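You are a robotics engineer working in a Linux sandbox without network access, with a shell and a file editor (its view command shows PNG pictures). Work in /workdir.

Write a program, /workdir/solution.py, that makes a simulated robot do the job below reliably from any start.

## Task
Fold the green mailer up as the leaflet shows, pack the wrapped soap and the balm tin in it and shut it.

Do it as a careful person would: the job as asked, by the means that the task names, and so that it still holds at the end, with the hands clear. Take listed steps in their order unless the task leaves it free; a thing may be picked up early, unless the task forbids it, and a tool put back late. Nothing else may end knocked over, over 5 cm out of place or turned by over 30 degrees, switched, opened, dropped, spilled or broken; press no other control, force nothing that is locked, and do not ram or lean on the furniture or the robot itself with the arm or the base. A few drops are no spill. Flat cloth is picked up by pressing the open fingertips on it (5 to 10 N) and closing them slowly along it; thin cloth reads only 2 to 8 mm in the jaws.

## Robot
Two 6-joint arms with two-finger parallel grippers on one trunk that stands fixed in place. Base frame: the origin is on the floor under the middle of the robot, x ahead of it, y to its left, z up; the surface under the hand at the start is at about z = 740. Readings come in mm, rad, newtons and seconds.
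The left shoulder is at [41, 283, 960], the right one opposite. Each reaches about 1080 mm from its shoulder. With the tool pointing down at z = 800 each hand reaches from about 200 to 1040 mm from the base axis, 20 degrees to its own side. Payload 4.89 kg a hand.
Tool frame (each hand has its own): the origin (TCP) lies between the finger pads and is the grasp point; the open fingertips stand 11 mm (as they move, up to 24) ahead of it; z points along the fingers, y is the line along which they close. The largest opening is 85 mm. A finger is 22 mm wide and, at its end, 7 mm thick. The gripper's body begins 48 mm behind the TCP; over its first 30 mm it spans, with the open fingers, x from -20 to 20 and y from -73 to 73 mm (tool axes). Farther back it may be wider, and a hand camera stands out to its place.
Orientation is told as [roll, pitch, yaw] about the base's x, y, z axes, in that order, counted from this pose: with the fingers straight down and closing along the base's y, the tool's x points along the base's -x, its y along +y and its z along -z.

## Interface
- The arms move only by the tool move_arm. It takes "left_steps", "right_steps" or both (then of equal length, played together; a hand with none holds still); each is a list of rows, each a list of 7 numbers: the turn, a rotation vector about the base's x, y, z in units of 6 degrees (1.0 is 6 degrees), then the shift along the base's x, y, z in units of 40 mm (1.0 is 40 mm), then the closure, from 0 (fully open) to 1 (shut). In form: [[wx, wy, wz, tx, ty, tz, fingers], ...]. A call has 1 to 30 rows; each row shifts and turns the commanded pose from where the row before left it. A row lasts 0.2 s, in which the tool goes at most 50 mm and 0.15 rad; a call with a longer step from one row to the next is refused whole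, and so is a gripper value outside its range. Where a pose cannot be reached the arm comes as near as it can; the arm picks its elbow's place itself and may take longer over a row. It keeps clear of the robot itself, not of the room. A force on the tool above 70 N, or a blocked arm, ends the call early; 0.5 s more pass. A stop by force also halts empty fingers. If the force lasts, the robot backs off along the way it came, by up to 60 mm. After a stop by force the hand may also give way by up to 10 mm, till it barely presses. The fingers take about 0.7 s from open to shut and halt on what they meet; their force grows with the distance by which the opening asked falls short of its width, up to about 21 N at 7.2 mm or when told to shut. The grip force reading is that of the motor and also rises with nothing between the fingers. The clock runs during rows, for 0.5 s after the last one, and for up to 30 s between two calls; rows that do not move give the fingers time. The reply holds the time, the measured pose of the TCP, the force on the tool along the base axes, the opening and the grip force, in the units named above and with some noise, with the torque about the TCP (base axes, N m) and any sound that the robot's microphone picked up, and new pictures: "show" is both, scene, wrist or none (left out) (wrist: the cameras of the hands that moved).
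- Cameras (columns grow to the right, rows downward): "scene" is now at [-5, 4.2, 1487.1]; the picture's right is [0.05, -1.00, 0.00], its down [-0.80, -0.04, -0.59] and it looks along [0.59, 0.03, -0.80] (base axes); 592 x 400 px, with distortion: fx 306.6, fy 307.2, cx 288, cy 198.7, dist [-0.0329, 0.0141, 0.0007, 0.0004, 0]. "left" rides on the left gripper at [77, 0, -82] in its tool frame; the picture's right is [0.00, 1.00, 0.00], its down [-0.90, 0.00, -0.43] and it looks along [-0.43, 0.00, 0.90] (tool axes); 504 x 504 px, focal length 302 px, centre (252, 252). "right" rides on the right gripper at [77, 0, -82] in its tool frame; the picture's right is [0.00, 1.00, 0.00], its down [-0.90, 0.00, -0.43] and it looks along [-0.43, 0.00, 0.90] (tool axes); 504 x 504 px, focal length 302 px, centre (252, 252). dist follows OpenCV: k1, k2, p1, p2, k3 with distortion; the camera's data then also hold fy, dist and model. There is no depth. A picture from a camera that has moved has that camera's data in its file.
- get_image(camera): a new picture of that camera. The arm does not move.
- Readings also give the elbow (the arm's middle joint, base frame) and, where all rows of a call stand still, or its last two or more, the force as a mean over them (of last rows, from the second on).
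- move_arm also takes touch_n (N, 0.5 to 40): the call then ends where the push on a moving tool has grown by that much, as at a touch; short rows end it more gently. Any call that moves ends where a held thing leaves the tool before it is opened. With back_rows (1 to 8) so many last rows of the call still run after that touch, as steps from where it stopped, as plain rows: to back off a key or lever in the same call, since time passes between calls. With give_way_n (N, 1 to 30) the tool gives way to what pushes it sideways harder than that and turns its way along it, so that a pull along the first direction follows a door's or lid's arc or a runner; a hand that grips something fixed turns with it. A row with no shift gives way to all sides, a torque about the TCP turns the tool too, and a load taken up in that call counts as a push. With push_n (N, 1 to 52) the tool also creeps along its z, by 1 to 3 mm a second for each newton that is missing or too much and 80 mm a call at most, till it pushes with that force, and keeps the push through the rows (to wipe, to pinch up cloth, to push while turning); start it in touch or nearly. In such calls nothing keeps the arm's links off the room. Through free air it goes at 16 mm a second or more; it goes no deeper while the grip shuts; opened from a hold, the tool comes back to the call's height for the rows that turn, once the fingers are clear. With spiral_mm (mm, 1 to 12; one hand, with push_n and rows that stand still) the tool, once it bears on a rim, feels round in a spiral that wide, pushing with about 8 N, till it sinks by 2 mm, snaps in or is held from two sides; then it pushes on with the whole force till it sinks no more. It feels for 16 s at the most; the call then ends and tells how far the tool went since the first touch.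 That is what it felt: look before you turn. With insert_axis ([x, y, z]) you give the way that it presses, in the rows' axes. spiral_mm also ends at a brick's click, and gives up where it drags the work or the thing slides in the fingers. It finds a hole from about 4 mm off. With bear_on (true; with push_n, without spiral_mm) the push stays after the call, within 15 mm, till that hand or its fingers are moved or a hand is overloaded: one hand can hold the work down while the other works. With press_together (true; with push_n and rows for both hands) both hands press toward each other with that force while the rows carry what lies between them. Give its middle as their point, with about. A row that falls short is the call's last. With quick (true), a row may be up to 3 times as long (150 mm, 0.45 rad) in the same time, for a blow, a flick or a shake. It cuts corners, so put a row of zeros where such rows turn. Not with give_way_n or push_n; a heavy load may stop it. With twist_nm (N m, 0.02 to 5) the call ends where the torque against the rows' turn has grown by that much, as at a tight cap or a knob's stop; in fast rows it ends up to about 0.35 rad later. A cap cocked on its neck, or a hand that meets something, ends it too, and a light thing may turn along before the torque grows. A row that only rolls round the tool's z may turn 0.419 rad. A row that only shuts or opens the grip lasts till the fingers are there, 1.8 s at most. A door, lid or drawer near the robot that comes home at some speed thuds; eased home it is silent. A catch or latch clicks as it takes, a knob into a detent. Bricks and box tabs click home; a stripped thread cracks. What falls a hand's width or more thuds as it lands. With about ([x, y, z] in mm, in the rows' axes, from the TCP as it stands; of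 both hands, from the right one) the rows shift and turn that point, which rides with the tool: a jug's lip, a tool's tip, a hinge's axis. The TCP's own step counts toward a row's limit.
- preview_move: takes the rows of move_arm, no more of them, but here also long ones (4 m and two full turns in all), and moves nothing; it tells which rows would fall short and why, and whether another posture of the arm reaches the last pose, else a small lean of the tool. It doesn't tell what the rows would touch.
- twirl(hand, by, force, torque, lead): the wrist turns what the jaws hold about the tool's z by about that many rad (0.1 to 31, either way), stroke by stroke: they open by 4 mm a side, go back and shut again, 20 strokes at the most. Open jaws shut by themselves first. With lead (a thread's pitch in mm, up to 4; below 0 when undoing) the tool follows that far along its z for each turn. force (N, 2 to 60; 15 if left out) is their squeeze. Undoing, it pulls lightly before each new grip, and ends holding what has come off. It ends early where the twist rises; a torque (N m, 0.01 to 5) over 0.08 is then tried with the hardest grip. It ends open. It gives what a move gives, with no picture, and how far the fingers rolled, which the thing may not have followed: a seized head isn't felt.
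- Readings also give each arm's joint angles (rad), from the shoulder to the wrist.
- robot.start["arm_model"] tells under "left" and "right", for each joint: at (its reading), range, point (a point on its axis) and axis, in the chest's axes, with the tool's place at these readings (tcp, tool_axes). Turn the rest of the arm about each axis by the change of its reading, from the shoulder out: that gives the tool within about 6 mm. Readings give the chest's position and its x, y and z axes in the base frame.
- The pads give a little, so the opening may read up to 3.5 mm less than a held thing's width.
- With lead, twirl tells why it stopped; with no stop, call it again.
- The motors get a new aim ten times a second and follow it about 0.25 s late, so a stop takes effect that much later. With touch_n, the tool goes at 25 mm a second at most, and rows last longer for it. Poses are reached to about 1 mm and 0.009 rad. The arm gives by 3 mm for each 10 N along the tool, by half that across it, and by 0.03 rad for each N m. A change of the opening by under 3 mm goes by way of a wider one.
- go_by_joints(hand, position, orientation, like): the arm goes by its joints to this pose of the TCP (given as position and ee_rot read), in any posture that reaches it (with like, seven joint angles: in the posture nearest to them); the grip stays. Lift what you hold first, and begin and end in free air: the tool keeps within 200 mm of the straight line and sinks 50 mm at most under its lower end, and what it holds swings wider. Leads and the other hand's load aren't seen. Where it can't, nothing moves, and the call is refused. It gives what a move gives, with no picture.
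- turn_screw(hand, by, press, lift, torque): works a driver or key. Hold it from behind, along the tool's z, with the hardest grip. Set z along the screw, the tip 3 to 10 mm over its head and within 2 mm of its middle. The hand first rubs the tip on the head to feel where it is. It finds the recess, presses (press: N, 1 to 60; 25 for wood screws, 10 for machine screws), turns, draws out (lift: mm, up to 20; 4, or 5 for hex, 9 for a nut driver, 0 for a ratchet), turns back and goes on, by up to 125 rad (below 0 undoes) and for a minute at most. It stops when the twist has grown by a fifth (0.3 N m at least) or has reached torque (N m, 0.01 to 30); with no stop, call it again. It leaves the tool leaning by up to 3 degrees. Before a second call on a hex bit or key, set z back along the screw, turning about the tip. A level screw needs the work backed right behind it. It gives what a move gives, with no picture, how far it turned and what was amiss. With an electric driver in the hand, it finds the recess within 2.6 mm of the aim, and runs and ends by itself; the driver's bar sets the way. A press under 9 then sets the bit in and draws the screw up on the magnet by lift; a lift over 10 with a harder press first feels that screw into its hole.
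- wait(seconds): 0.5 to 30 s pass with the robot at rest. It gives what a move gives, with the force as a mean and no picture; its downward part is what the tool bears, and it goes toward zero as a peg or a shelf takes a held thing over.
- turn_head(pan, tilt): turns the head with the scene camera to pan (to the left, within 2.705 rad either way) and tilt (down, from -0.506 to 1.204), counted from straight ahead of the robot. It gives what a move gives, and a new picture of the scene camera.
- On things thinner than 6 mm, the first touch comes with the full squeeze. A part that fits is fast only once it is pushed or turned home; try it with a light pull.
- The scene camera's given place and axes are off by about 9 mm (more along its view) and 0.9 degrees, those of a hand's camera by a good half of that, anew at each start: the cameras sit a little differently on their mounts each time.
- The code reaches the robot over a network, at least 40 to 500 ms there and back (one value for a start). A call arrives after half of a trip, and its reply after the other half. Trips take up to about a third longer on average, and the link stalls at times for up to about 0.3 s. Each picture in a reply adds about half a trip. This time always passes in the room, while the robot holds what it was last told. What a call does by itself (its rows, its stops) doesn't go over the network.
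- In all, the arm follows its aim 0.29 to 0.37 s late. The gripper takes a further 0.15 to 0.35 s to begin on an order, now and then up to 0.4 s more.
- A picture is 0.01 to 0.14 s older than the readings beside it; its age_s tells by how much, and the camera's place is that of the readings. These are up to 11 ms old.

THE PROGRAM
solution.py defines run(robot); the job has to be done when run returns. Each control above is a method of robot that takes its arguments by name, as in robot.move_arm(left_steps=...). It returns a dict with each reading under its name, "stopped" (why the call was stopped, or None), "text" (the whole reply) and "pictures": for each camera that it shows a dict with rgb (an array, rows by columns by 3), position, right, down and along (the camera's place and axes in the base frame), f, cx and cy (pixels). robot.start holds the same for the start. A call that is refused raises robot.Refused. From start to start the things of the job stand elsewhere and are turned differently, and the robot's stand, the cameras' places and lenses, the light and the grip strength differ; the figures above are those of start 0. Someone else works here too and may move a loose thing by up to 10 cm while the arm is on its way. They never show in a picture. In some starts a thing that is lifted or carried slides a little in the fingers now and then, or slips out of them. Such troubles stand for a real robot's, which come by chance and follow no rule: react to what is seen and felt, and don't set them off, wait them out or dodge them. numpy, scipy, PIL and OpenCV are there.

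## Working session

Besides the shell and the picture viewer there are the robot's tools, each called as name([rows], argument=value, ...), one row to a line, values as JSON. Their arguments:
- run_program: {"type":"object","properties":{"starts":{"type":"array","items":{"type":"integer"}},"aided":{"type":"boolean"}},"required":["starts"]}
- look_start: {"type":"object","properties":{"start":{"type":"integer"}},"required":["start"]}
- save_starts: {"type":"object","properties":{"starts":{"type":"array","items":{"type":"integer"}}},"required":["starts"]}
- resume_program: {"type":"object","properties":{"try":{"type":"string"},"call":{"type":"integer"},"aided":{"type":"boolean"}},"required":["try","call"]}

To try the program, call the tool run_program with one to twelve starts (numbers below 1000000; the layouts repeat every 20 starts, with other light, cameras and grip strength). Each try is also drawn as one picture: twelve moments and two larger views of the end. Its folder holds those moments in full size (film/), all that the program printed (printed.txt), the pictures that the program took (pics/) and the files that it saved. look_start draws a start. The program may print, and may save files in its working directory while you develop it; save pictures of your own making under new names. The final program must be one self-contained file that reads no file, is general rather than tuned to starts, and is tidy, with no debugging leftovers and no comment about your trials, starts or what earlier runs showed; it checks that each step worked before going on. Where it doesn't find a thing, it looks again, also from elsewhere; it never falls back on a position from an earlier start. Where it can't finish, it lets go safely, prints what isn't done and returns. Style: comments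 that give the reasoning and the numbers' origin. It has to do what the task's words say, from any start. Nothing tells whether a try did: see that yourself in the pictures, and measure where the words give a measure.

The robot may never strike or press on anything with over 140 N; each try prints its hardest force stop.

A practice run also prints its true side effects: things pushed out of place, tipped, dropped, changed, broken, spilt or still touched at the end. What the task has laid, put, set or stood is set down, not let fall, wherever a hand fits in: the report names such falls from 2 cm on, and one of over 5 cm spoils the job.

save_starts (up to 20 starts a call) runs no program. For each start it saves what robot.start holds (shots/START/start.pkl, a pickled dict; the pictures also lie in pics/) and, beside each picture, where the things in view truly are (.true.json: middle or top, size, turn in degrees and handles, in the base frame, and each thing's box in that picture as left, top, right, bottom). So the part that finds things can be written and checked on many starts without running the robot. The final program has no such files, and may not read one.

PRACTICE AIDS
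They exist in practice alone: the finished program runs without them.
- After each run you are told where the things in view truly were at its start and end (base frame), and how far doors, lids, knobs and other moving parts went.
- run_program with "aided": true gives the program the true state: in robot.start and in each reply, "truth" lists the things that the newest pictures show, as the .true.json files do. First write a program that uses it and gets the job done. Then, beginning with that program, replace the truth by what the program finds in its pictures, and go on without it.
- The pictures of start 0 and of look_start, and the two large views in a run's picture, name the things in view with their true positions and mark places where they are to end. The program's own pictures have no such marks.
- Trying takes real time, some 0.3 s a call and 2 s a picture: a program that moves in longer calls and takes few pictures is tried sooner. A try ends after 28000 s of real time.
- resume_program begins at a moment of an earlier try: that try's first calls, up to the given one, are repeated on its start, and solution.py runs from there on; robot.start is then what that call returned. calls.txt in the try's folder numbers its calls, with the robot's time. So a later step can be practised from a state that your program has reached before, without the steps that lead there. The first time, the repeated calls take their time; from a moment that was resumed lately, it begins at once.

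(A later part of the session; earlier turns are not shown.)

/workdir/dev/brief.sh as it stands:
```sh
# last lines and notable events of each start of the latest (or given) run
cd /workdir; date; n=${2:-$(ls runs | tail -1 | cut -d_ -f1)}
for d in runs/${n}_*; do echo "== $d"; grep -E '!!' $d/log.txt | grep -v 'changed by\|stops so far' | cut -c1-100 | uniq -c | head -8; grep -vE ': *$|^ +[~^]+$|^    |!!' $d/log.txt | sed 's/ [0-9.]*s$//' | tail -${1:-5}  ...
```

run_program(starts=[1,3,4,5,8,13,18,19], aided=true)

```text
start 1: the program ran to its end; ended at 270 s after 119 calls; force stops 3, the hardest at 70 N; side effects: none; picture: runs/028_start1/film.png
truly, at the start (base frame, mm): green mailer middle [446.0, -177.0, 741.0], turned 35.0 degrees; wrapped soap middle [516.0, 253.0, 750.0], turned -177.0 degrees; green mailer inside top [444.0, -174.0, 742.0], turned 35.0 degrees; balm tin middle [519.0, -487.0, 749.0], turned -77.0 degrees; green mailer right inner wall middle [603.0, -68.0, 741.0], turned to 0.0 degrees (shut 90.0, open 0.0); green mailer right wall top middle [575.0, -87.0, 741.0], turned to 0.0 degrees (shut 90.0, open 0.0); green mailer right back ear middle [489.0, -42.0, 741.0], turned to 0.0 degrees (shut 90.0, open 0.0); green mailer left front ear middle [403.0, -313.0, 741.0], turned to -0.0 degrees (shut 90.0, open 0.0); green mailer front wall middle [496.0, -249.0, 741.0], turned to 0.0 degrees (shut 90.0, open 0.0); green mailer right lid wing middle [432.0, 28.0, 741.0], turned to 0.0 degrees (shut 90.0, open 0.0); green mailer right outer wall middle [547.0, -107.0, 741.0], turned to -0.0 degrees (shut 90.0, open 0.0); leaflet middle [839.0, 250.0, 873.0], turned -85.0 degrees; green mailer left outer wall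 middle [345.0, -248.0, 741.0], turned to -0.0 degrees (shut 90.0, open 0.0); green mailer left wall top middle [317.0, -267.0, 741.0], turned to -0.0 degrees (shut 90.0, open 0.0); green mailer right front ear middle [588.0, -183.0, 741.0], turned to -0.0 degrees (shut 90.0, open 0.0); green mailer left inner wall middle [289.0, -287.0, 741.0], turned to -0.0 degrees (shut 90.0, open 0.0)
truly, at the end (base frame, mm): green mailer middle [531.0, -169.0, 741.0], turned -87.0 degrees; wrapped soap middle [516.0, 253.0, 750.0], turned -177.0 degrees; green mailer inside top [535.0, -169.0, 742.0], turned -87.0 degrees; balm tin middle [517.0, -563.0, 749.0], turned -77.0 degrees; green mailer right inner wall middle [543.0, -360.0, 741.0], turned to 0.1 degrees (shut 90.0, open 0.0); green mailer right wall top middle [541.0, -326.0, 741.0], turned to 0.3 degrees (shut 90.0, open 0.0); green mailer right outer wall middle [539.0, -292.0, 741.0], turned to 0.0 degrees (shut 90.0, open 0.0); green mailer right back ear middle [624.0, -277.0, 741.0], turned to 0.6 degrees (shut 90.0, open 0.0); green mailer right front ear middle [452.0, -288.0, 742.0], turned to 0.6 degrees (shut 90.0, open 0.0); leaflet middle [839.0, 250.0, 873.0], turned -85.0 degrees; green mailer right lid wing middle [713.0, -265.0, 741.0], turned to 0.8 degrees (shut 90.0, open 0.0); green mailer back wall middle [619.0, -164.0, 741.0], turned to 0.0 degrees (shut 90.0, open 0.0); green mailer front wall middle [444.0, -175.0, 741.0], turned to 0.6 degrees (shut 90.0, open 0.0); green mailer lid middle [706.0, -159.0, 741.0], turned to -0.0 degrees (shut 90.0, open 0.0); green mailer left inner wall middle [519.0, 21.0, 741.0], turned to -0.0 degrees (shut 90.0, open 0.0)
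truly, parts that move: green mailer right inner wall turns from 90 (shut) to 0 (open) degrees: 0 at the start, 0 to 0.1 on the way, 0.1 at the end; green mailer right wall top turns from 90 (shut) to 0 (open) degrees: 0 at the start, 0 to 0.3 on the way, 0.3 at the end; green mailer right back ear turns from 90 (shut) to 0 (open) degrees: 0 at the start, 0 to 0.6 on the way, 0.6 at the end; green mailer left front ear turns from 90 (shut) to 0 (open) degrees: -0 at the start, -0 to 0.5 on the way, 0.4 at the end; green mailer front wall turns from 90 (shut) to 0 (open) degrees: 0 at the start, 0 to 0.7 on the way, 0.6 at the end; green mailer right lid wing turns from 90 (shut) to 0 (open) degrees: 0 at the start, 0 to 0.8 on the way, 0.8 at the end; green mailer right outer wall turns from 90 (shut) to 0 (open) degrees: -0 at the start, -0 to 0.2 on the way, 0 at the end; green mailer left outer wall turns from 90 (shut) to 0 (open) degrees: -0 at the start, -0 to 0.1 on the way, 0 at the end
Stopped, as would not fold: front.  Not done: raise the front and back wall, turn in the ears, fold and lock the side walls, pack the tin and the soap, fold the wings, shut the lid.

start 3: the program ran to its end; ended at 679 s after 348 calls; force stops 0; side effects: none; picture: runs/028_start3/film.png
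truly, at the start (base frame, mm): green mailer middle [631.0, -170.0, 741.0], turned -35.0 degrees; wrapped soap middle [486.0, 57.0, 750.0], turned 161.0 degrees; green mailer inside top [633.0, -166.0, 742.0], turned -35.0 degrees; balm tin middle [626.0, -440.0, 749.0], turned 42.0 degrees; green mailer left lid wing middle [645.0, 35.0, 741.0], turned to 0.0 degrees (shut 90.0, open 0.0); green mailer left back ear middle [588.0, -34.0, 741.0], turned to 0.0 degrees (shut 90.0, open 0.0); green mailer left inner wall middle [474.0, -60.0, 741.0], turned to 0.0 degrees (shut 90.0, open 0.0); green mailer left wall top middle [502.0, -79.0, 741.0], turned to 0.0 degrees (shut 90.0, open 0.0); green mailer left outer wall middle [530.0, -99.0, 741.0], turned to -0.0 degrees (shut 90.0, open 0.0); green mailer lid middle [731.0, -26.0, 741.0], turned to -0.0 degrees (shut 90.0, open 0.0); green mailer right front ear middle [674.0, -305.0, 741.0], turned to -0.0 degrees (shut 90.0, open 0.0); green mailer tuck flap middle [779.0, 42.0, 741.0], turned to -0.0 degrees (shut 90.0, open 0.0); green mailer back wall middle [681.0, -98.0, 741.0], turned to -0.0 degrees (shut 90.0, open 0.0); green mailer front wall middle [581.0, -241.0, 741.0], turned to 0.0 degrees (shut 90.0, open 0.0); green mailer left front ear middle [489.0, -175.0, 741.0], turned to -0.0 degrees (shut 90.0, open 0.0); green mailer right outer wall middle [732.0, -240.0, 741.0], turned to -0.0 degrees (shut 90.0, open 0.0)
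truly, at the end (base frame, mm): green mailer middle [575.0, -135.0, 741.0], turned -88.0 degrees; wrapped soap middle [580.0, -120.0, 752.0], turned -178.0 degrees; balm tin middle [603.0, -182.0, 751.0], turned 50.0 degrees; green mailer right wall top middle [578.0, -224.0, 805.0], turned to 84.7 degrees (shut 90.0, open 0.0); green mailer right outer wall middle [578.0, -226.0, 773.0], turned to 89.6 degrees (shut 90.0, open 0.0); green mailer right lid wing middle [580.0, -215.0, 781.0], turned to 97.7 degrees (shut 90.0, open 0.0); green mailer right front ear middle [545.0, -225.0, 773.0], turned to 89.5 degrees (shut 90.0, open 0.0); green mailer right inner wall middle [578.0, -221.0, 774.0], turned to 94.7 degrees (shut 90.0, open 0.0); green mailer right back ear middle [610.0, -223.0, 772.0], turned to 89.5 degrees (shut 90.0, open 0.0); green mailer lid middle [579.0, -135.0, 805.0], turned to 92.3 degrees (shut 90.0, open 0.0); green mailer tuck flap middle [522.0, -137.0, 776.0], turned to 86.8 degrees (shut 90.0, open 0.0); green mailer front wall middle [517.0, -137.0, 773.0], turned to 87.1 degrees (shut 90.0, open 0.0); green mailer back wall middle [632.0, -134.0, 773.0], turned to 87.8 degrees (shut 90.0, open 0.0); green mailer left wall top middle [572.0, -47.0, 805.0], turned to 89.4 degrees (shut 90.0, open 0.0)
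truly, parts that move: green mailer left lid wing turns from 90 (shut) to 0 (open) degrees: 0 at the start, 0 to 172 on the way, 98 at the end; green mailer left back ear turns from 90 (shut) to 0 (open) degrees: 0 at the start, -37.2 to 162.3 on the way, 90 at the end; green mailer left inner wall turns from 90 (shut) to 0 (open) degrees: 0 at the start, 0 to 129.5 on the way, 90 at the end; green mailer left wall top turns from 90 (shut) to 0 (open) degrees: 0 at the start, -0.2 to 91.8 on the way, 89.4 at the end; green mailer left outer wall turns from 90 (shut) to 0 (open) degrees: -0 at the start, -0.1 to 90.4 on the way, 89.6 at the end; green mailer lid turns from 90 (shut) to 0 (open) degrees: -0 at the start, -6.2 to 92.3 on the way, 92.3 at the end; green mailer right front ear turns from 90 (shut) to 0 (open) degrees: -0 at the start, -34.4 to 161.9 on the way, 89.5 at the end; green mailer tuck flap turns from 90 (shut) to 0 (open) degrees: -0 at the start, -0 to 106.9 on the way, 86.8 at the end
The mailer is folded, packed and shut.

start 4: the program ran to its end; ended at 734 s after 319 calls; force stops 0; side effects: none; picture: runs/028_start4/film.png
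truly, at the start (base frame, mm): green mailer middle [504.0, -154.0, 741.0], turned -23.0 degrees; wrapped soap middle [422.0, 154.0, 750.0], turned 59.0 degrees; green mailer inside top [506.0, -151.0, 742.0], turned -23.0 degrees; balm tin middle [337.0, -281.0, 749.0], turned -16.0 degrees; green mailer tuck flap middle [607.0, 83.0, 741.0], turned to -0.0 degrees (shut 90.0, open 0.0); green mailer lid middle [573.0, 6.0, 741.0], turned to -0.0 degrees (shut 90.0, open 0.0); green mailer left lid wing middle [476.0, 49.0, 741.0], turned to 0.0 degrees (shut 90.0, open 0.0); green mailer back wall middle [539.0, -74.0, 741.0], turned to -0.0 degrees (shut 90.0, open 0.0); green mailer left back ear middle [434.0, -30.0, 741.0], turned to 0.0 degrees (shut 90.0, open 0.0); green mailer right lid wing middle [672.0, -35.0, 741.0], turned to 0.0 degrees (shut 90.0, open 0.0); green mailer right front ear middle [574.0, -279.0, 741.0], turned to -0.0 degrees (shut 90.0, open 0.0); green mailer right back ear middle [642.0, -120.0, 741.0], turned to 0.0 degrees (shut 90.0, open 0.0); green mailer left outer wall middle [391.0, -106.0, 741.0], turned to -0.0 degrees (shut 90.0, open 0.0); green mailer left wall top middle [360.0, -92.0, 741.0], turned to 0.0 degrees (shut 90.0, open 0.0); green mailer right inner wall middle [679.0, -230.0, 741.0], turned to 0.0 degrees (shut 90.0, open 0.0); green mailer front wall middle [469.0, -235.0, 741.0], turned to 0.0 degrees (shut 90.0, open 0.0)
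truly, at the end (base frame, mm): green mailer middle [520.0, -131.0, 741.0], turned -87.0 degrees; wrapped soap middle [521.0, -113.0, 752.0], turned 2.0 degrees; balm tin middle [546.0, -176.0, 751.0], turned -16.0 degrees; leaflet middle [786.0, 332.0, 873.0], turned -106.0 degrees; green mailer right wall top middle [524.0, -220.0, 805.0], turned to 89.2 degrees (shut 90.0, open 0.0); green mailer right outer wall middle [524.0, -222.0, 773.0], turned to 89.6 degrees (shut 90.0, open 0.0); green mailer right lid wing middle [526.0, -211.0, 781.0], turned to 96.7 degrees (shut 90.0, open 0.0); green mailer right back ear middle [556.0, -218.0, 772.0], turned to 89.5 degrees (shut 90.0, open 0.0); green mailer right inner wall middle [524.0, -217.0, 774.0], turned to 90.2 degrees (shut 90.0, open 0.0); green mailer right front ear middle [491.0, -222.0, 773.0], turned to 89.5 degrees (shut 90.0, open 0.0); green mailer lid middle [523.0, -131.0, 805.0], turned to 92.0 degrees (shut 90.0, open 0.0); green mailer back wall middle [577.0, -129.0, 773.0], turned to 88.2 degrees (shut 90.0, open 0.0); green mailer tuck flap middle [467.0, -134.0, 776.0], turned to 87.2 degrees (shut 90.0, open 0.0); green mailer front wall middle [462.0, -134.0, 773.0], turned to 86.8 degrees (shut 90.0, open 0.0); green mailer left wall top middle [516.0, -43.0, 805.0], turned to 92.3 degrees (shut 90.0, open 0.0)
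truly, parts that move: green mailer tuck flap turns from 90 (shut) to 0 (open) degrees: -0 at the start, -0 to 107.4 on the way, 87.2 at the end; green mailer lid turns from 90 (shut) to 0 (open) degrees: -0 at the start, -5.9 to 92 on the way, 92 at the end; green mailer left lid wing turns from 90 (shut) to 0 (open) degrees: 0 at the start, 0 to 172 on the way, 98.7 at the end; green mailer back wall turns from 90 (shut) to 0 (open) degrees: -0 at the start, -0 to 157.8 on the way, 88.2 at the end; green mailer left back ear turns from 90 (shut) to 0 (open) degrees: 0 at the start, -44 to 162.7 on the way, 89.5 at the end; green mailer right lid wing turns from 90 (shut) to 0 (open) degrees: 0 at the start, 0 to 168.9 on the way, 96.7 at the end; green mailer right front ear turns from 90 (shut) to 0 (open) degrees: -0 at the start, -28.4 to 165.8 on the way, 89.5 at the end; green mailer right back ear turns from 90 (shut) to 0 (open) degrees: 0 at the start, -44 to 161 on the way, 89.5 at the end
The mailer is folded, packed and shut.

start 5: the program ran to its end; ended at 707 s after 324 calls; force stops 0; side effects: none; picture: runs/028_start5/film.png
truly, at the start (base frame, mm): green mailer middle [637.0, 135.0, 741.0], turned 177.0 degrees; wrapped soap middle [677.0, 443.0, 750.0], turned -173.0 degrees; green mailer inside top [637.0, 131.0, 742.0], turned 177.0 degrees; balm tin middle [627.0, -234.0, 749.0], turned 80.0 degrees; green mailer tuck flap middle [622.0, -123.0, 741.0], turned to -0.0 degrees (shut 90.0, open 0.0); green mailer lid middle [627.0, -40.0, 741.0], turned to -0.0 degrees (shut 90.0, open 0.0); green mailer left lid wing middle [733.0, -47.0, 741.0], turned to 0.0 degrees (shut 90.0, open 0.0); green mailer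 right lid wing middle [520.0, -34.0, 741.0], turned to 0.0 degrees (shut 90.0, open 0.0); green mailer back wall middle [632.0, 47.0, 741.0], turned to -0.0 degrees (shut 90.0, open 0.0); green mailer left back ear middle [745.0, 42.0, 741.0], turned to 0.0 degrees (shut 90.0, open 0.0); green mailer right back ear middle [519.0, 55.0, 741.0], turned to 0.0 degrees (shut 90.0, open 0.0); green mailer right front ear middle [529.0, 228.0, 741.0], turned to -0.0 degrees (shut 90.0, open 0.0); green mailer left outer wall middle [760.0, 127.0, 741.0], turned to -0.0 degrees (shut 90.0, open 0.0); green mailer front wall middle [642.0, 222.0, 741.0], turned to 0.0 degrees (shut 90.0, open 0.0); green mailer right outer wall middle [514.0, 142.0, 741.0], turned to -0.0 degrees (shut 90.0, open 0.0); green mailer right wall top middle [480.0, 144.0, 741.0], turned to 0.0 degrees (shut 90.0, open 0.0)
truly, at the end (base frame, mm): green mailer middle [533.0, -121.0, 741.0], turned -93.0 degrees; wrapped soap middle [538.0, -101.0, 752.0], turned 176.0 degrees; balm tin middle [556.0, -167.0, 751.0], turned 86.0 degrees; green mailer right wall top middle [527.0, -210.0, 805.0], turned to 86.2 degrees (shut 90.0, open 0.0); green mailer right back ear middle [562.0, -212.0, 774.0], turned to 89.5 degrees (shut 90.0, open 0.0); green mailer right outer wall middle [527.0, -212.0, 773.0], turned to 89.5 degrees (shut 90.0, open 0.0); green mailer right lid wing middle [534.0, -201.0, 781.0], turned to 95.8 degrees (shut 90.0, open 0.0); green mailer right inner wall middle [528.0, -207.0, 774.0], turned to 93.1 degrees (shut 90.0, open 0.0); green mailer right front ear middle [495.0, -208.0, 773.0], turned to 89.5 degrees (shut 90.0, open 0.0); green mailer lid middle [540.0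, -121.0, 805.0], turned to 95.1 degrees (shut 90.0, open 0.0); green mailer back wall middle [591.0, -125.0, 773.0], turned to 84.8 degrees (shut 90.0, open 0.0); green mailer tuck flap middle [482.0, -118.0, 776.0], turned to 83.7 degrees (shut 90.0, open 0.0); green mailer front wall middle [475.0, -118.0, 773.0], turned to 86.6 degrees (shut 90.0, open 0.0); leaflet middle [917.0, 408.0, 873.0], turned -79.0 degrees; green mailer left wall top middle [538.0, -32.0, 805.0], turned to 89.8 degrees (shut 90.0, open 0.0); green mailer left outer wall middle [538.0, -30.0, 773.0], turned to 89.5 degrees (shut 90.0, open 0.0)
truly, parts that move: green mailer tuck flap turns from 90 (shut) to 0 (open) degrees: -0 at the start, -0 to 99.4 on the way, 83.7 at the end; green mailer lid turns from 90 (shut) to 0 (open) degrees: -0 at the start, -9 to 95.1 on the way, 95.1 at the end; green mailer left lid wing turns from 90 (shut) to 0 (open) degrees: 0 at the start, 0 to 172 on the way, 97.4 at the end; green mailer right lid wing turns from 90 (shut) to 0 (open) degrees: 0 at the start, 0 to 170.8 on the way, 95.8 at the end; green mailer back wall turns from 90 (shut) to 0 (open) degrees: -0 at the start, -0.1 to 157.4 on the way, 84.8 at the end; green mailer left back ear turns from 90 (shut) to 0 (open) degrees: 0 at the start, -42.3 to 163.5 on the way, 89.5 at the end; green mailer right back ear turns from 90 (shut) to 0 (open) degrees: 0 at the start, -42.2 to 159.2 on the way, 89.5 at the end; green mailer right front ear turns from 90 (shut) to 0 (open) degrees: -0 at the start, -30 to 166.6 on the way, 89.5 at the end
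The mailer is folded, packed and shut.

start 8: the program ran to its end; ended at 784 s after 316 calls; force stops 0; side effects: none; picture: runs/028_start8/film.png
truly, at the start (base frame, mm): green mailer middle [636.0, 109.0, 741.0], turned -151.0 degrees; wrapped soap middle [526.0, 391.0, 750.0], turned 51.0 degrees; green mailer inside top [638.0, 105.0, 742.0], turned -151.0 degrees; balm tin middle [625.0, -194.0, 749.0], turned 120.0 degrees; green mailer right lid wing middle [628.0, -97.0, 741.0], turned to 0.0 degrees (shut 90.0, open 0.0); green mailer right back ear middle [579.0, -22.0, 741.0], turned to 0.0 degrees (shut 90.0, open 0.0); green mailer lid middle [721.0, -44.0, 741.0], turned to -0.0 degrees (shut 90.0, open 0.0); green mailer tuck flap middle [761.0, -118.0, 741.0], turned to -0.0 degrees (shut 90.0, open 0.0); green mailer back wall middle [679.0, 31.0, 741.0], turned to -0.0 degrees (shut 90.0, open 0.0); green mailer right outer wall middle [529.0, 49.0, 741.0], turned to -0.0 degrees (shut 90.0, open 0.0); green mailer right wall top middle [499.0, 32.0, 741.0], turned to 0.0 degrees (shut 90.0, open 0.0); green mailer left front ear middle [693.0, 239.0, 741.0], turned to -0.0 degrees (shut 90.0, open 0.0); green mailer right inner wall middle [469.0, 16.0, 741.0], turned to 0.0 degrees (shut 90.0, open 0.0); leaflet middle [934.0, 493.0, 873.0], turned -83.0 degrees; green mailer left lid wing middle [815.0, 6.0, 741.0], turned to 0.0 degrees (shut 90.0, open 0.0); green mailer front wall middle [594.0, 185.0, 741.0], turned to 0.0 degrees (shut 90.0, open 0.0)
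truly, at the end (base frame, mm): green mailer middle [574.0, -123.0, 741.0], turned -91.0 degrees; wrapped soap middle [575.0, -102.0, 752.0], turned -1.0 degrees; balm tin middle [599.0, -167.0, 751.0], turned 124.0 degrees; green mailer right wall top middle [572.0, -212.0, 805.0], turned to 84.7 degrees (shut 90.0, open 0.0); green mailer right outer wall middle [572.0, -214.0, 773.0], turned to 89.6 degrees (shut 90.0, open 0.0); green mailer right lid wing middle [578.0, -202.0, 781.0], turned to 97.3 degrees (shut 90.0, open 0.0); green mailer right inner wall middle [572.0, -209.0, 774.0], turned to 94.6 degrees (shut 90.0, open 0.0); green mailer right front ear middle [539.0, -211.0, 773.0], turned to 89.5 degrees (shut 90.0, open 0.0); green mailer right back ear middle [606.0, -212.0, 773.0], turned to 89.5 degrees (shut 90.0, open 0.0); green mailer lid middle [581.0, -123.0, 805.0], turned to 95.2 degrees (shut 90.0, open 0.0); green mailer tuck flap middle [523.0, -122.0, 776.0], turned to 83.6 degrees (shut 90.0, open 0.0); green mailer front wall middle [516.0, -122.0, 773.0], turned to 86.6 degrees (shut 90.0, open 0.0); green mailer back wall middle [633.0, -124.0, 773.0], turned to 84.9 degrees (shut 90.0, open 0.0); green mailer left wall top middle [576.0, -34.0, 805.0], turned to 89.6 degrees (shut 90.0, open 0.0); green mailer left outer wall middle [576.0, -32.0, 773.0], turned to 89.5 degrees (shut 90.0, open 0.0); green mailer left front ear middle [543.0, -34.0, 773.0], turned to 89.5 degrees (shut 90.0, open 0.0)
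truly, parts that move: green mailer right lid wing turns from 90 (shut) to 0 (open) degrees: 0 at the start, 0 to 172 on the way, 97.3 at the end; green mailer right back ear turns from 90 (shut) to 0 (open) degrees: 0 at the start, -40.7 to 161.5 on the way, 89.5 at the end; green mailer lid turns from 90 (shut) to 0 (open) degrees: -0 at the start, -6.5 to 95.2 on the way, 95.2 at the end; green mailer tuck flap turns from 90 (shut) to 0 (open) degrees: -0 at the start, -0 to 101.6 on the way, 83.6 at the end; green mailer back wall turns from 90 (shut) to 0 (open) degrees: -0 at the start, -0 to 156.9 on the way, 84.9 at the end; green mailer right outer wall turns from 90 (shut) to 0 (open) degrees: -0 at the start, -0.1 to 90.5 on the way, 89.6 at the end; green mailer right wall top turns from 90 (shut) to 0 (open) degrees: 0 at the start, 0 to 87.9 on the way, 84.7 at the end; green mailer left front ear turns from 90 (shut) to 0 (open) degrees: -0 at the start, -29.1 to 165.3 on the way, 89.5 at the end
The mailer is folded, packed and shut.

start 13: the program ran to its end; ended at 433 s after 204 calls; force stops 2, the hardest at 70 N; side effects: none; picture: runs/028_start13/film.png
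truly, at the start (base frame, mm): green mailer middle [527.0, 81.0, 741.0], turned -168.0 degrees; wrapped soap middle [525.0, 337.0, 750.0], turned -128.0 degrees; green mailer inside top [528.0, 77.0, 742.0], turned -168.0 degrees; balm tin middle [529.0, -277.0, 749.0], turned -46.0 degrees; green mailer tuck flap middle [579.0, -172.0, 741.0], turned to -0.0 degrees (shut 90.0, open 0.0); green mailer lid middle [562.0, -90.0, 741.0], turned to -0.0 degrees (shut 90.0, open 0.0); green mailer right lid wing middle [458.0, -113.0, 741.0], turned to 0.0 degrees (shut 90.0, open 0.0); green mailer front wall middle [509.0, 167.0, 741.0], turned to 0.0 degrees (shut 90.0, open 0.0); green mailer left front ear middle [620.0, 189.0, 741.0], turned to -0.0 degrees (shut 90.0, open 0.0); green mailer back wall middle [545.0, -5.0, 741.0], turned to -0.0 degrees (shut 90.0, open 0.0); green mailer left lid wing middle [667.0, -69.0, 741.0], turned to 0.0 degrees (shut 90.0, open 0.0); green mailer right back ear middle [433.0, -26.0, 741.0], turned to 0.0 degrees (shut 90.0, open 0.0); green mailer right front ear middle [398.0, 143.0, 741.0], turned to -0.0 degrees (shut 90.0, open 0.0); leaflet middle [825.0, 404.0, 873.0], turned -94.0 degrees; green mailer left back ear middle [655.0, 20.0, 741.0], turned to 0.0 degrees (shut 90.0, open 0.0); green mailer left outer wall middle [647.0, 106.0, 741.0], turned to -0.0 degrees (shut 90.0, open 0.0)
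truly, at the end (base frame, mm): green mailer middle [531.0, -121.0, 741.0], turned -93.0 degrees; wrapped soap middle [525.0, 337.0, 750.0], turned -128.0 degrees; green mailer inside top [535.0, -122.0, 742.0], turned -93.0 degrees; balm tin middle [719.0, -416.0, 749.0], turned -46.0 degrees; green mailer right lid wing middle [593.0, -231.0, 860.0], turned to 5.5 degrees (shut 90.0, open 0.0); green mailer tuck flap middle [588.0, -124.0, 936.0], turned to 46.2 degrees (shut 90.0, open 0.0); green mailer right wall top middle [527.0, -210.0, 805.0], turned to 87.3 degrees (shut 90.0, open 0.0); green mailer right back ear middle [561.0, -212.0, 774.0], turned to 89.5 degrees (shut 90.0, open 0.0); green mailer right outer wall middle [527.0, -212.0, 773.0], turned to 89.5 degrees (shut 90.0, open 0.0); green mailer right inner wall middle [527.0, -207.0, 774.0], turned to 92.1 degrees (shut 90.0, open 0.0); green mailer lid middle [600.0, -125.0, 859.0], turned to -0.6 degrees (shut 90.0, open 0.0); leaflet middle [825.0, 404.0, 873.0], turned -94.0 degrees; green mailer right front ear middle [494.0, -208.0, 773.0], turned to 89.5 degrees (shut 90.0, open 0.0); green mailer left lid wing middle [605.0, -18.0, 860.0], turned to 0.4 degrees (shut 90.0, open 0.0); green mailer left inner wall middle [540.0, 70.0, 742.0], turned to -0.0 degrees (shut 90.0, open 0.0); green mailer back wall middle [590.0, -124.0, 773.0], turned to 84.0 degrees (shut 90.0, open 0.0)
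truly, parts that move: green mailer tuck flap turns from 90 (shut) to 0 (open) degrees: -0 at the start, -0 to 89.8 on the way, 46.2 at the end; green mailer lid turns from 90 (shut) to 0 (open) degrees: -0 at the start, -1.3 to 5.8 on the way, -0.6 at the end; green mailer right lid wing turns from 90 (shut) to 0 (open) degrees: 0 at the start, 0 to 20.1 on the way, 5.5 at the end; green mailer front wall turns from 90 (shut) to 0 (open) degrees: 0 at the start, 0 to 154.3 on the way, 86.4 at the end; green mailer left front ear turns from 90 (shut) to 0 (open) degrees: -0 at the start, -30.1 to 165.6 on the way, 92.4 at the end; green mailer back wall turns from 90 (shut) to 0 (open) degrees: -0 at the start, -0.1 to 158.5 on the way, 84 at the end; green mailer left lid wing turns from 90 (shut) to 0 (open) degrees: 0 at the start, 0 to 0.5 on the way, 0.4 at the end; green mailer right back ear turns from 90 (shut) to 0 (open) degrees: 0 at the start, -46.4 to 160.6 on the way, 89.5 at the end
Stopped, as a move was cut short: stopped in row 5 (right hand): the force on the tool passed its limit at 70 N (the readings are from after the stop); the commanded pose is now the measured one.  Not done: fold and lock the side walls, pack the tin and the soap, fold the wings, shut the lid.

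start 18: the program ran to its end; ended at 673 s after 332 calls; force stops 0; side effects: none; picture: runs/028_start18/film.png
truly, at the start (base frame, mm): green mailer middle [517.0, -81.0, 741.0], turned 18.0 degrees; wrapped soap middle [597.0, 311.0, 750.0], turned -71.0 degrees; green mailer inside top [516.0, -78.0, 742.0], turned 18.0 degrees; balm tin middle [462.0, -315.0, 749.0], turned -75.0 degrees; green mailer right lid wing middle [564.0, 119.0, 741.0], turned to 0.0 degrees (shut 90.0, open 0.0); green mailer lid middle [463.0, 85.0, 741.0], turned to -0.0 degrees (shut 90.0, open 0.0); green mailer tuck flap middle [437.0, 164.0, 741.0], turned to -0.0 degrees (shut 90.0, open 0.0); green mailer right back ear middle [598.0, 36.0, 741.0], turned to 0.0 degrees (shut 90.0, open 0.0); green mailer back wall middle [490.0, 2.0, 741.0], turned to -0.0 degrees (shut 90.0, open 0.0); green mailer left lid wing middle [361.0, 53.0, 741.0], turned to 0.0 degrees (shut 90.0, open 0.0); green mailer right outer wall middle [634.0, -43.0, 741.0], turned to -0.0 degrees (shut 90.0, open 0.0); green mailer right wall top middle [667.0, -32.0, 741.0], turned to 0.0 degrees (shut 90.0, open 0.0); green mailer right inner wall middle [699.0, -22.0, 741.0], turned to 0.0 degrees (shut 90.0, open 0.0); leaflet middle [846.0, 260.0, 873.0], turned -103.0 degrees; green mailer left back ear middle [383.0, -35.0, 741.0], turned to 0.0 degrees (shut 90.0, open 0.0); green mailer front wall middle [545.0, -165.0, 741.0], turned to 0.0 degrees (shut 90.0, open 0.0)
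truly, at the end (base frame, mm): green mailer middle [524.0, -168.0, 741.0], turned -86.0 degrees; wrapped soap middle [525.0, -148.0, 752.0], turned 4.0 degrees; balm tin middle [553.0, -211.0, 751.0], turned -75.0 degrees; green mailer right wall top middle [530.0, -257.0, 805.0], turned to 93.8 degrees (shut 90.0, open 0.0); green mailer right lid wing middle [533.0, -247.0, 781.0], turned to 96.7 degrees (shut 90.0, open 0.0); green mailer right outer wall middle [531.0, -259.0, 773.0], turned to 89.6 degrees (shut 90.0, open 0.0); green mailer right back ear middle [563.0, -254.0, 773.0], turned to 89.5 degrees (shut 90.0, open 0.0); green mailer right inner wall middle [530.0, -254.0, 773.0], turned to 85.5 degrees (shut 90.0, open 0.0); green mailer right front ear middle [498.0, -259.0, 773.0], turned to 89.5 degrees (shut 90.0, open 0.0); green mailer lid middle [528.0, -168.0, 805.0], turned to 93.1 degrees (shut 90.0, open 0.0); leaflet middle [846.0, 260.0, 873.0], turned -103.0 degrees; green mailer back wall middle [581.0, -164.0, 773.0], turned to 87.2 degrees (shut 90.0, open 0.0); green mailer tuck flap middle [472.0, -172.0, 775.0], turned to 86.0 degrees (shut 90.0, open 0.0); green mailer front wall middle [466.0, -173.0, 773.0], turned to 86.9 degrees (shut 90.0, open 0.0); green mailer left wall top middle [517.0, -80.0, 805.0], turned to 93.1 degrees (shut 90.0, open 0.0); green mailer left lid wing middle [521.0, -88.0, 781.0], turned to 96.6 degrees (shut 90.0, open 0.0)
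truly, parts that move: green mailer right lid wing turns from 90 (shut) to 0 (open) degrees: 0 at the start, 0 to 170.5 on the way, 96.7 at the end; green mailer lid turns from 90 (shut) to 0 (open) degrees: -0 at the start, -5.6 to 93.1 on the way, 93.1 at the end; green mailer tuck flap turns from 90 (shut) to 0 (open) degrees: -0 at the start, -0 to 106.9 on the way, 86 at the end; green mailer right back ear turns from 90 (shut) to 0 (open) degrees: 0 at the start, -44.5 to 163.9 on the way, 89.5 at the end; green mailer back wall turns from 90 (shut) to 0 (open) degrees: -0 at the start, -0 to 158 on the way, 87.2 at the end; green mailer left lid wing turns from 90 (shut) to 0 (open) degrees: 0 at the start, 0 to 172 on the way, 96.6 at the end; green mailer right outer wall turns from 90 (shut) to 0 (open) degrees: -0 at the start, -0.1 to 90.4 on the way, 89.6 at the end; green mailer right wall top turns from 90 (shut) to 0 (open) degrees: 0 at the start, -0.1 to 96.6 on the way, 93.8 at the end
The mailer is folded, packed and shut.

start 19: the program ran to its end; ended at 597 s after 295 calls; force stops 0; side effects: none; picture: runs/028_start19/film.png
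truly, at the start (base frame, mm): green mailer middle [441.0, -97.0, 741.0], turned -127.0 degrees; wrapped soap middle [487.0, 280.0, 750.0], turned -167.0 degrees; green mailer inside top [445.0, -100.0, 742.0], turned -127.0 degrees; balm tin middle [375.0, -429.0, 749.0], turned 52.0 degrees; green mailer left inner wall middle [556.0, 56.0, 741.0], turned to 0.0 degrees (shut 90.0, open 0.0); green mailer left wall top middle [535.0, 29.0, 741.0], turned to 0.0 degrees (shut 90.0, open 0.0); green mailer left outer wall middle [515.0, 1.0, 741.0], turned to -0.0 degrees (shut 90.0, open 0.0); green mailer left front ear middle [440.0, 45.0, 741.0], turned to -0.0 degrees (shut 90.0, open 0.0); green mailer left back ear middle [578.0, -58.0, 741.0], turned to 0.0 degrees (shut 90.0, open 0.0); green mailer front wall middle [371.0, -45.0, 741.0], turned to 0.0 degrees (shut 90.0, open 0.0); green mailer left lid wing middle [646.0, -117.0, 741.0], turned to 0.0 degrees (shut 90.0, open 0.0); leaflet middle [790.0, 312.0, 873.0], turned -74.0 degrees; green mailer back wall middle [512.0, -150.0, 741.0], turned to -0.0 degrees (shut 90.0, open 0.0); green mailer tuck flap middle [649.0, -252.0, 741.0], turned to -0.0 degrees (shut 90.0, open 0.0); green mailer right lid wing middle [519.0, -288.0, 741.0], turned to 0.0 degrees (shut 90.0, open 0.0); green mailer lid middle [582.0, -202.0, 741.0], turned to -0.0 degrees (shut 90.0, open 0.0)
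truly, at the end (base frame, mm): green mailer middle [524.0, -133.0, 741.0], turned -93.0 degrees; wrapped soap middle [527.0, -113.0, 752.0], turned 177.0 degrees; balm tin middle [546.0, -177.0, 751.0], turned 49.0 degrees; green mailer right wall top middle [520.0, -221.0, 805.0], turned to 84.3 degrees (shut 90.0, open 0.0); leaflet middle [790.0, 312.0, 873.0], turned -74.0 degrees; green mailer right back ear middle [552.0, -223.0, 772.0], turned to 89.5 degrees (shut 90.0, open 0.0); green mailer right outer wall middle [520.0, -224.0, 773.0], turned to 89.6 degrees (shut 90.0, open 0.0); green mailer right lid wing middle [523.0, -212.0, 781.0], turned to 97.7 degrees (shut 90.0, open 0.0); green mailer right inner wall middle [520.0, -219.0, 774.0], turned to 95.0 degrees (shut 90.0, open 0.0); green mailer right front ear middle [487.0, -220.0, 773.0], turned to 89.5 degrees (shut 90.0, open 0.0); green mailer lid middle [527.0, -133.0, 805.0], turned to 91.9 degrees (shut 90.0, open 0.0); green mailer back wall middle [581.0, -135.0, 773.0], turned to 88.3 degrees (shut 90.0, open 0.0); green mailer tuck flap middle [471.0, -130.0, 776.0], turned to 87.3 degrees (shut 90.0, open 0.0); green mailer front wall middle [466.0, -130.0, 773.0], turned to 86.5 degrees (shut 90.0, open 0.0); green mailer left wall top middle [528.0, -44.0, 805.0], turned to 92.6 degrees (shut 90.0, open 0.0)
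truly, parts that move: green mailer left inner wall turns from 90 (shut) to 0 (open) degrees: 0 at the start, 0 to 129.9 on the way, 86.7 at the end; green mailer left wall top turns from 90 (shut) to 0 (open) degrees: 0 at the start, 0 to 94.6 on the way, 92.6 at the end; green mailer left outer wall turns from 90 (shut) to 0 (open) degrees: -0 at the start, -0.1 to 90.4 on the way, 89.6 at the end; green mailer left front ear turns from 90 (shut) to 0 (open) degrees: -0 at the start, -30.2 to 164.2 on the way, 89.5 at the end; green mailer left back ear turns from 90 (shut) to 0 (open) degrees: 0 at the start, -43.7 to 162.8 on the way, 89.5 at the end; green mailer front wall turns from 90 (shut) to 0 (open) degrees: 0 at the start, 0 to 154.3 on the way, 86.5 at the end; green mailer left lid wing turns from 90 (shut) to 0 (open) degrees: 0 at the start, 0 to 172 on the way, 98.2 at the end; green mailer back wall turns from 90 (shut) to 0 (open) degrees: -0 at the start, -0 to 157.7 on the way, 88.3 at the end
The mailer is folded, packed and shut.
```

```bash
cd /workdir; sh dev/brief.sh 3; cat runs/028_*/printed.txt | cut -c1-200
```

```text
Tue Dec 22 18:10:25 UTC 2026
== runs/028_start1
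      1   !! stopped in row 4 (right hand): the force on the tool passed its limit at 70 N (the readings are
      1   !! stopped in row 13 (right hand): the force on the tool passed its limit at 70 N (the readings ar
      1   !! stopped in row 9 (right hand): the force on the tool passed its limit at 70 N (the readings are
#118 t267 back_out:  box[-2,-1,0,0,0] 
#119 t270 withdraw:  box[-2,-1,0,0,0] 
END
== runs/028_start13
      1   !! stopped in row 5 (right hand): the force on the tool passed its limit at 70 N (the readings are
      1   !! stopped in row 10 (right hand): the held thing left the tool
      1   !! stopped in row 5 (right hand): the force on the tool passed its limit at 70 N (the readings are
      1   !! heard: click, click
#201 t427 withdraw: Rf[1,0,2] 
#202 t428 back_out: Rf[0,1,5] 
END
== runs/028_start18
      1   !! stopped in row 10 (right hand): the held thing left the tool
      1   !! heard: click, click
      1   !! stopped in row 10 (left hand): the held thing left the tool
      1   !! heard: click, click
  FIT40 n=361 moved[-0.0,0.0;-0.0] err[1.2,0.2,-0.3] T=78(86)
  FIT41 n=465 moved[0.6,-0.0;-0.0] err[0.7,0.2,-0.3] T=76(86)
END
== runs/028_start19
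      1   !! heard: click, click
      1   !! stopped in row 3 (left hand): the held thing left the tool
      1   !! stopped in row 8 (left hand): the held thing left the tool
      1   !! heard: click, click
  FIT36 n=380 moved[-0.2,0.1;-0.1] err[-0.3,-0.8,-0.3] T=77(87) rt=94(84) L=86(92)
  FIT37 n=484 moved[-0.7,0.1;0.1] err[0.4,-0.9,-0.3] F=81(86) T=76(87) rt=95(84)
END
== runs/028_start3
      1   !! heard: click, click
      1   !! stopped in row 10 (left hand): the held thing left the tool
      1   !! heard: click, click
      1   !! stopped in row 10 (left hand): the held thing left the tool
  FIT42 n=370 moved[-0.1,0.4;-0.0] err[-1.3,-1.2,1.0] T=76(87) L=88(92)
  FIT43 n=481 moved[-0.6,0.0;0.0] err[-0.7,-1.2,0.9] T=74(87) rbe=92
END
== runs/028_start4
      1   !! heard: click, click
      1   !! stopped in row 10 (left hand): the held thing left the tool
      1   !! stopped in row 9 (left hand): the held thing left the tool
      1   !! heard: click, click
  FIT37 n=347 moved[-0.2,0.4;0.1] err[0.5,0.2,0.4] T=80(87) L=87(92)
  FIT38 n=469 moved[0.2,-0.4;0.0] err[0.3,0.6,0.4] T=77(87)
END
== runs/028_start5
      1   !! heard: click, click
      1   !! stopped in row 10 (left hand): the held thing left the tool
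      1   !! stopped in row 9 (left hand): the held thing left the tool
      1   !! heard: click, click
  FIT38 n=340 moved[-0.0,0.0;-0.0] err[-0.1,0.5,0.5] 
  FIT39 n=446 moved[-0.6,-0.5;0.2] err[0.5,1.0,0.3] 
END
== runs/028_start8
      1   !! heard: click, click
      1   !! stopped in row 10 (left hand): the held thing left the tool
      1   !! heard: click, click
  FIT40 n=342 moved[-0.4,-0.1;0.2] err[1.2,0.6,0.1] rt=93(85)
  FIT41 n=452 moved[0.3,0.2;-0.1] err[0.9,0.4,0.2] T=77(84) rt=94(85)
END
Stopped, as would not fold: front.  Not done: raise the front and back wall, turn in the ears, fold and lock the side walls, pack the tin and the soap, fold the wings, shut the lid.
Stopped, as a move was cut short: stopped in row 5 (right hand): the force on the tool passed its limit at 70 N (the readings are from after the stop); the commanded pose is now the measured one.  Not
The mailer is folded, packed and shut.
The mailer is folded, packed and shut.
The mailer is folded, packed and shut.
The mailer is folded, packed and shut.
The mailer is folded, packed and shut.
The mailer is folded, packed and shut.
```

```bash
cd /workdir; cp -r dev/src dev/src_028; grep -n 'lift_edge' -A1 runs/028_start1/log.txt | grep -v '^--' | cut -c1-110; echo; grep -n -B3 -A2 '70 N' runs/028_start13/log.txt | cut -c1-150; echo;  grep -h ' lock:' runs/028_*/log.txt | cut -c1-100
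```

```text
98:#93 t218 lift_edge: Lf[-4,-4,24] 
99:#94 t221 lift_edge: Lf[0,-2,3] Rf[0,-2,2] 
100-  !! stopped in row 9 (right hand): the force on the tool passed its limit at 70 N (the readings are from 
106:#100 t231 lift_edge: Lf[0,-1,4] box[-2,-1,0,1,0] 
107:#101 t234 lift_edge: Lf[-1,1,4] Rf[-1,-4,4] box[-2,3,0,1,0] 
108:#102 t236 lift_edge: Lf[0,1,3] box[-2,4,0,1,0] 
109:#103 t237 lift_edge: Lf[-1,1,3] box[-2,4,0,1,0] 
110-#104 t239 look: Lf[0,0,4] box[-2,4,0,1,0] 
113:#107 t243 lift_edge: Lf[-1,0,4] box[-2,0,0,0,0] 
114:#108 t246 lift_edge: Lf[-1,2,4] Rf[0,-7,8] box[-2,2,0,0,0] 
115:#109 t248 lift_edge: Lf[-1,1,4] box[-1,4,0,0,0] 
116:#110 t250 lift_edge: Lf[-2,0,4] box[-1,4,0,0,0] 
117-#111 t252 look: Lf[-1,0,4] box[-1,4,0,0,0] 
122:    self.attempt(lambda: self.lift_edge(RIGHT, (30, -56), (0, -1), 63, 0, 55),
123-    ~~~~~~~~~~~~^^^^^^^^^^^^^^^^^^^^^^^^^^^^^^^^^^^^^^^^^^^^^^^^^^^^^^^^^^^^^^

49-#49 t100 rub:  
50-#50 t101 rub: Lf[1,-2,9] Rf[2,-3,15] 
51-#51 t103 rub: Rf[-1,0,1] box[4,1,0,5,0]  AIMl[135,9,5,-67,-1,17,0] AIMr[-135,-9,5,-68,1,-17,0]
52:  !! stopped in row 5 (right hand): the force on the tool passed its limit at 70 N (the readings are from after the stop); the commande
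53-#52 t104 rub:  box[4,0,0,5,0] 
54-#53 t108 withdraw:  box[4,0,0,5,0] 
--
189-#196 t415 lock: Lf[4,1,23] Rf[2,-4,33] B=82 rt=67 ri=113
190-#197 t417 lock: Lf[4,2,22] Rf[0,-5,47] rt=73 ri=105
191-#198 t419 lock: Lf[2,2,22] Rf[1,-4,48] box[1,2,0,1,0] rt=87 ri=93 AIMr[-1,0,18,0,2,0,6]
192:  !! stopped in row 5 (right hand): the force on the tool passed its limit at 70 N (the readings are from after the stop); the commande
193-GIVE UP ^^^^^^^^^^^^^^^^^^^^^^^^^^^^^^^^^^^^
194-  File "solution.py", line 600, in go
--
196-    ~~~~~~~~~~~~~~^^^^^^^^^^^^^^^^^^^^^^^^^^^^^^^^^^^^^^^^^^^^^^^
197-  File "solution.py", line 558, in move
198-    raise Stopped('a move was cut short: ' + why)
199:<run_path>.Stopped: a move was cut short: stopped in row 5 (right hand): the force on the tool passed its limit at 70 N (the readings are from aft
200-
201-#199 t420 back_out: Lf[0,1,4] Rf[1,-1,7] B=84

#193 t409 lock: Lf[4,1,23] Rf[2,-4,13] rt=54 ri=125
#194 t411 lock: Lf[3,1,23] Rf[3,-3,7]  AIMr[0,-1,3,0,0,0,6]
#195 t413 lock: Lf[4,1,23] Rf[4,-2,24]  AIMr[0,-1,11,0,-1,0,6]
#196 t415 lock: Lf[4,1,23] Rf[2,-4,33] B=82 rt=67 ri=113
#197 t417 lock: Lf[4,2,22] Rf[0,-5,47] rt=73 ri=105
#198 t419 lock: Lf[2,2,22] Rf[1,-4,48] box[1,2,0,1,0] rt=87 ri=93 AIMr[-1,0,18,0,2,0,6]
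#193 t401 lock: Lf[-1,4,22] Rf[-1,-2,12] rt=54 ri=125
#194 t403 lock: Lf[-1,3,22] Rf[0,0,6]  AIMr[0,-1,2,0,0,0,6]
#195 t405 lock: Lf[0,4,22] Rf[0,0,26] rt=61 ri=119 AIMr[0,-1,10,0,0,0,6]
#196 t407 lock: Lf[0,4,22] Rf[-1,-2,32] rt=97 ri=84
#219 t456 lock: Lf[2,0,9] Rf[-1,-1,9] lt=53 li=125
#220 t457 lock: Lf[0,0,6] Rf[-1,-1,9] lt=55 AIMl[-1,0,3,0,0,-1,6]
#221 t459 lock: Lf[-4,-4,25] Rf[-1,0,9]  AIMl[-1,0,11,0,0,0,6]
#222 t461 lock: Lf[-4,-2,29] Rf[0,0,9] lt=95 li=85
#155 t323 lock: Lf[-1,-1,21] Rf[-4,-2,13] rt=73 ri=106
#156 t324 lock: Lf[-1,-1,21] Rf[-2,-2,8]  AIMr[-1,0,0,0,1,0,6]
#157 t326 lock: Lf[-1,0,21] Rf[0,-2,25] rt=88 ri=92 AIMr[-1,0,6,0,1,0,6]
#179 t372 lock:  lt=49 li=127 AIMl[-1,-1,16,0,0,0,3]
#180 t375 lock: Lf[-2,0,7] Rf[1,0,5] lt=58 li=122 AIMr[1,-1,1,0,0,1,7]
#181 t376 lock: Lf[-1,3,10] Rf[3,0,3]  AIMr[1,-1,1,0,0,0,7]
#182 t378 lock: Lf[-4,1,6] Rf[3,0,3]  AIMl[-1,0,2,0,0,0,7]
#183 t380 lock: Lf[-8,-4,23] Rf[3,1,2]  AIMl[-1,0,10,0,0,0,7]
#184 t382 lock: Lf[-6,-5,32] Rf[4,1,2] lt=95 li=86
#185 t378 lock: Lf[0,1,19] Rf[-4,1,11] box[-1,-2,0,0,0] rbe=90 rt=87 ri=94
#186 t380 lock: Lf[0,1,20] Rf[-5,-1,8] box[-1,-2,0,0,0]  AIMr[1,0,0,0,1,0,6]
#187 t382 lock: Lf[0,1,19] Rf[-3,-4,23] box[-1,-2,0,0,0] rt=88 AIMr[1,0,7,0,1,0,6]
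#210 t429 lock: Lf[-4,-1,8] Rf[2,1,7] box[0,2,0,0,0] lt=54 li=125
#211 t430 lock: Lf[-1,0,6] Rf[2,1,7] box[0,2,0,0,0]  AIMl[-1,0,3,0,0,0,6]
#212 t433 lock: Lf[-7,-4,22] Rf[2,1,5] box[0,2,0,0,0] lt=56 AIMl[-1,0,11,0,0,0,6]
#213 t435 lock: Lf[-7,-5,29] Rf[3,1,5] box[0,2,0,0,0] lt=92 li=89
#178 t421 lock: Lf[0,-1,21] Rf[-5,1,12] rfe=90 rt=71 ri=109
#179 t423 lock: Lf[0,-1,21] Rf[-4,-1,7] rt=78 ri=102 AIMr[1,0,0,0,0,0,6]
#180 t425 lock: Lf[1,0,21] Rf[-4,-3,25] rt=84 ri=97 AIMr[1,0,7,0,0,0,6]
#181 t427 lock: Lf[1,0,21] Rf[-3,-2,36] rt=95 ri=85
#204 t480 lock: Lf[-4,-1,9] Rf[2,1,3] lt=55 li=125
#205 t481 lock: Lf[-2,-3,9] Rf[4,-1,3]  AIMr[0,-1,1,0,0,0,7]
#206 t483 lock: Lf[-2,-2,8] Rf[4,0,2] lbe=90 AIMl[0,0,3,0,0,0,6]
#207 t485 lock: Lf[-5,-4,23] Rf[3,1,2] lt=57 li=123 AIMl[0,1,10,0,0,0,6]
#208 t488 lock: Lf[-5,-4,30] Rf[3,1,2] lt=94 li=86
#176 t400 lock: Lf[-1,0,21] Rf[-3,0,12] rt=75 ri=105
#177 t401 lock: Lf[-1,0,22] Rf[-2,1,7] rt=77 AIMr[-3,-1,0,0,0,0,6]
#178 t404 lock: Lf[0,0,21] Rf[1,-2,24] rt=79 ri=101 AIMr[-3,-1,8,0,0,0,6]
#179 t407 lock: Lf[0,1,20] Rf[1,-2,38] B=84 rt=89 ri=91
#202 t457 lock: Lf[-1,0,8] Rf[0,0,7] lt=57 li=122
#203 t458 lock: Lf[-2,-3,7] Rf[3,0,2]  AIMr[1,-1,2,0,0,0,6]
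#204 t460 lock: Lf[-3,1,8] Rf[3,-1,5]  AIMl[-1,0,3,0,0,0,7]
#205 t463 lock: Lf[-8,-2,25] Rf[3,-1,4] lt=59 AIMl[0,0,11,0,0,0,7]
#206 t465 lock: Lf[-6,-2,30] Rf[4,0,5] lt=92 li=88
#169 t434 lock: Lf[-2,1,20] Rf[-1,0,14] rt=55 ri=125
#170 t436 lock: Lf[-2,0,20] Rf[2,0,7]  AIMr[-1,0,1,0,0,0,6]
#171 t438 lock: Lf[-2,1,19] Rf[4,-1,26] rt=62 ri=118 AIMr[-1,0,8,0,0,0,6]
#172 t442 lock: Lf[-1,1,19] Rf[1,-1,33] rt=88 ri=92 AIMr[-1,0,11,0,1,0,14]
#195 t500 lock: Lf[-1,0,11] Rf[0,2,5] lt=54 li=125
#196 t502 lock: Lf[1,1,8] Rf[0,0,5]  AIMl[-1,0,2,0,0,0,6]
#197 t504 lock: Lf[-2,-3,23] Rf[0,1,4]  AIMl[0,0,9,0,0,0,6]
#198 t507 lock: Lf[-3,-4,27] Rf[0,1,4] lt=91 li=88
```

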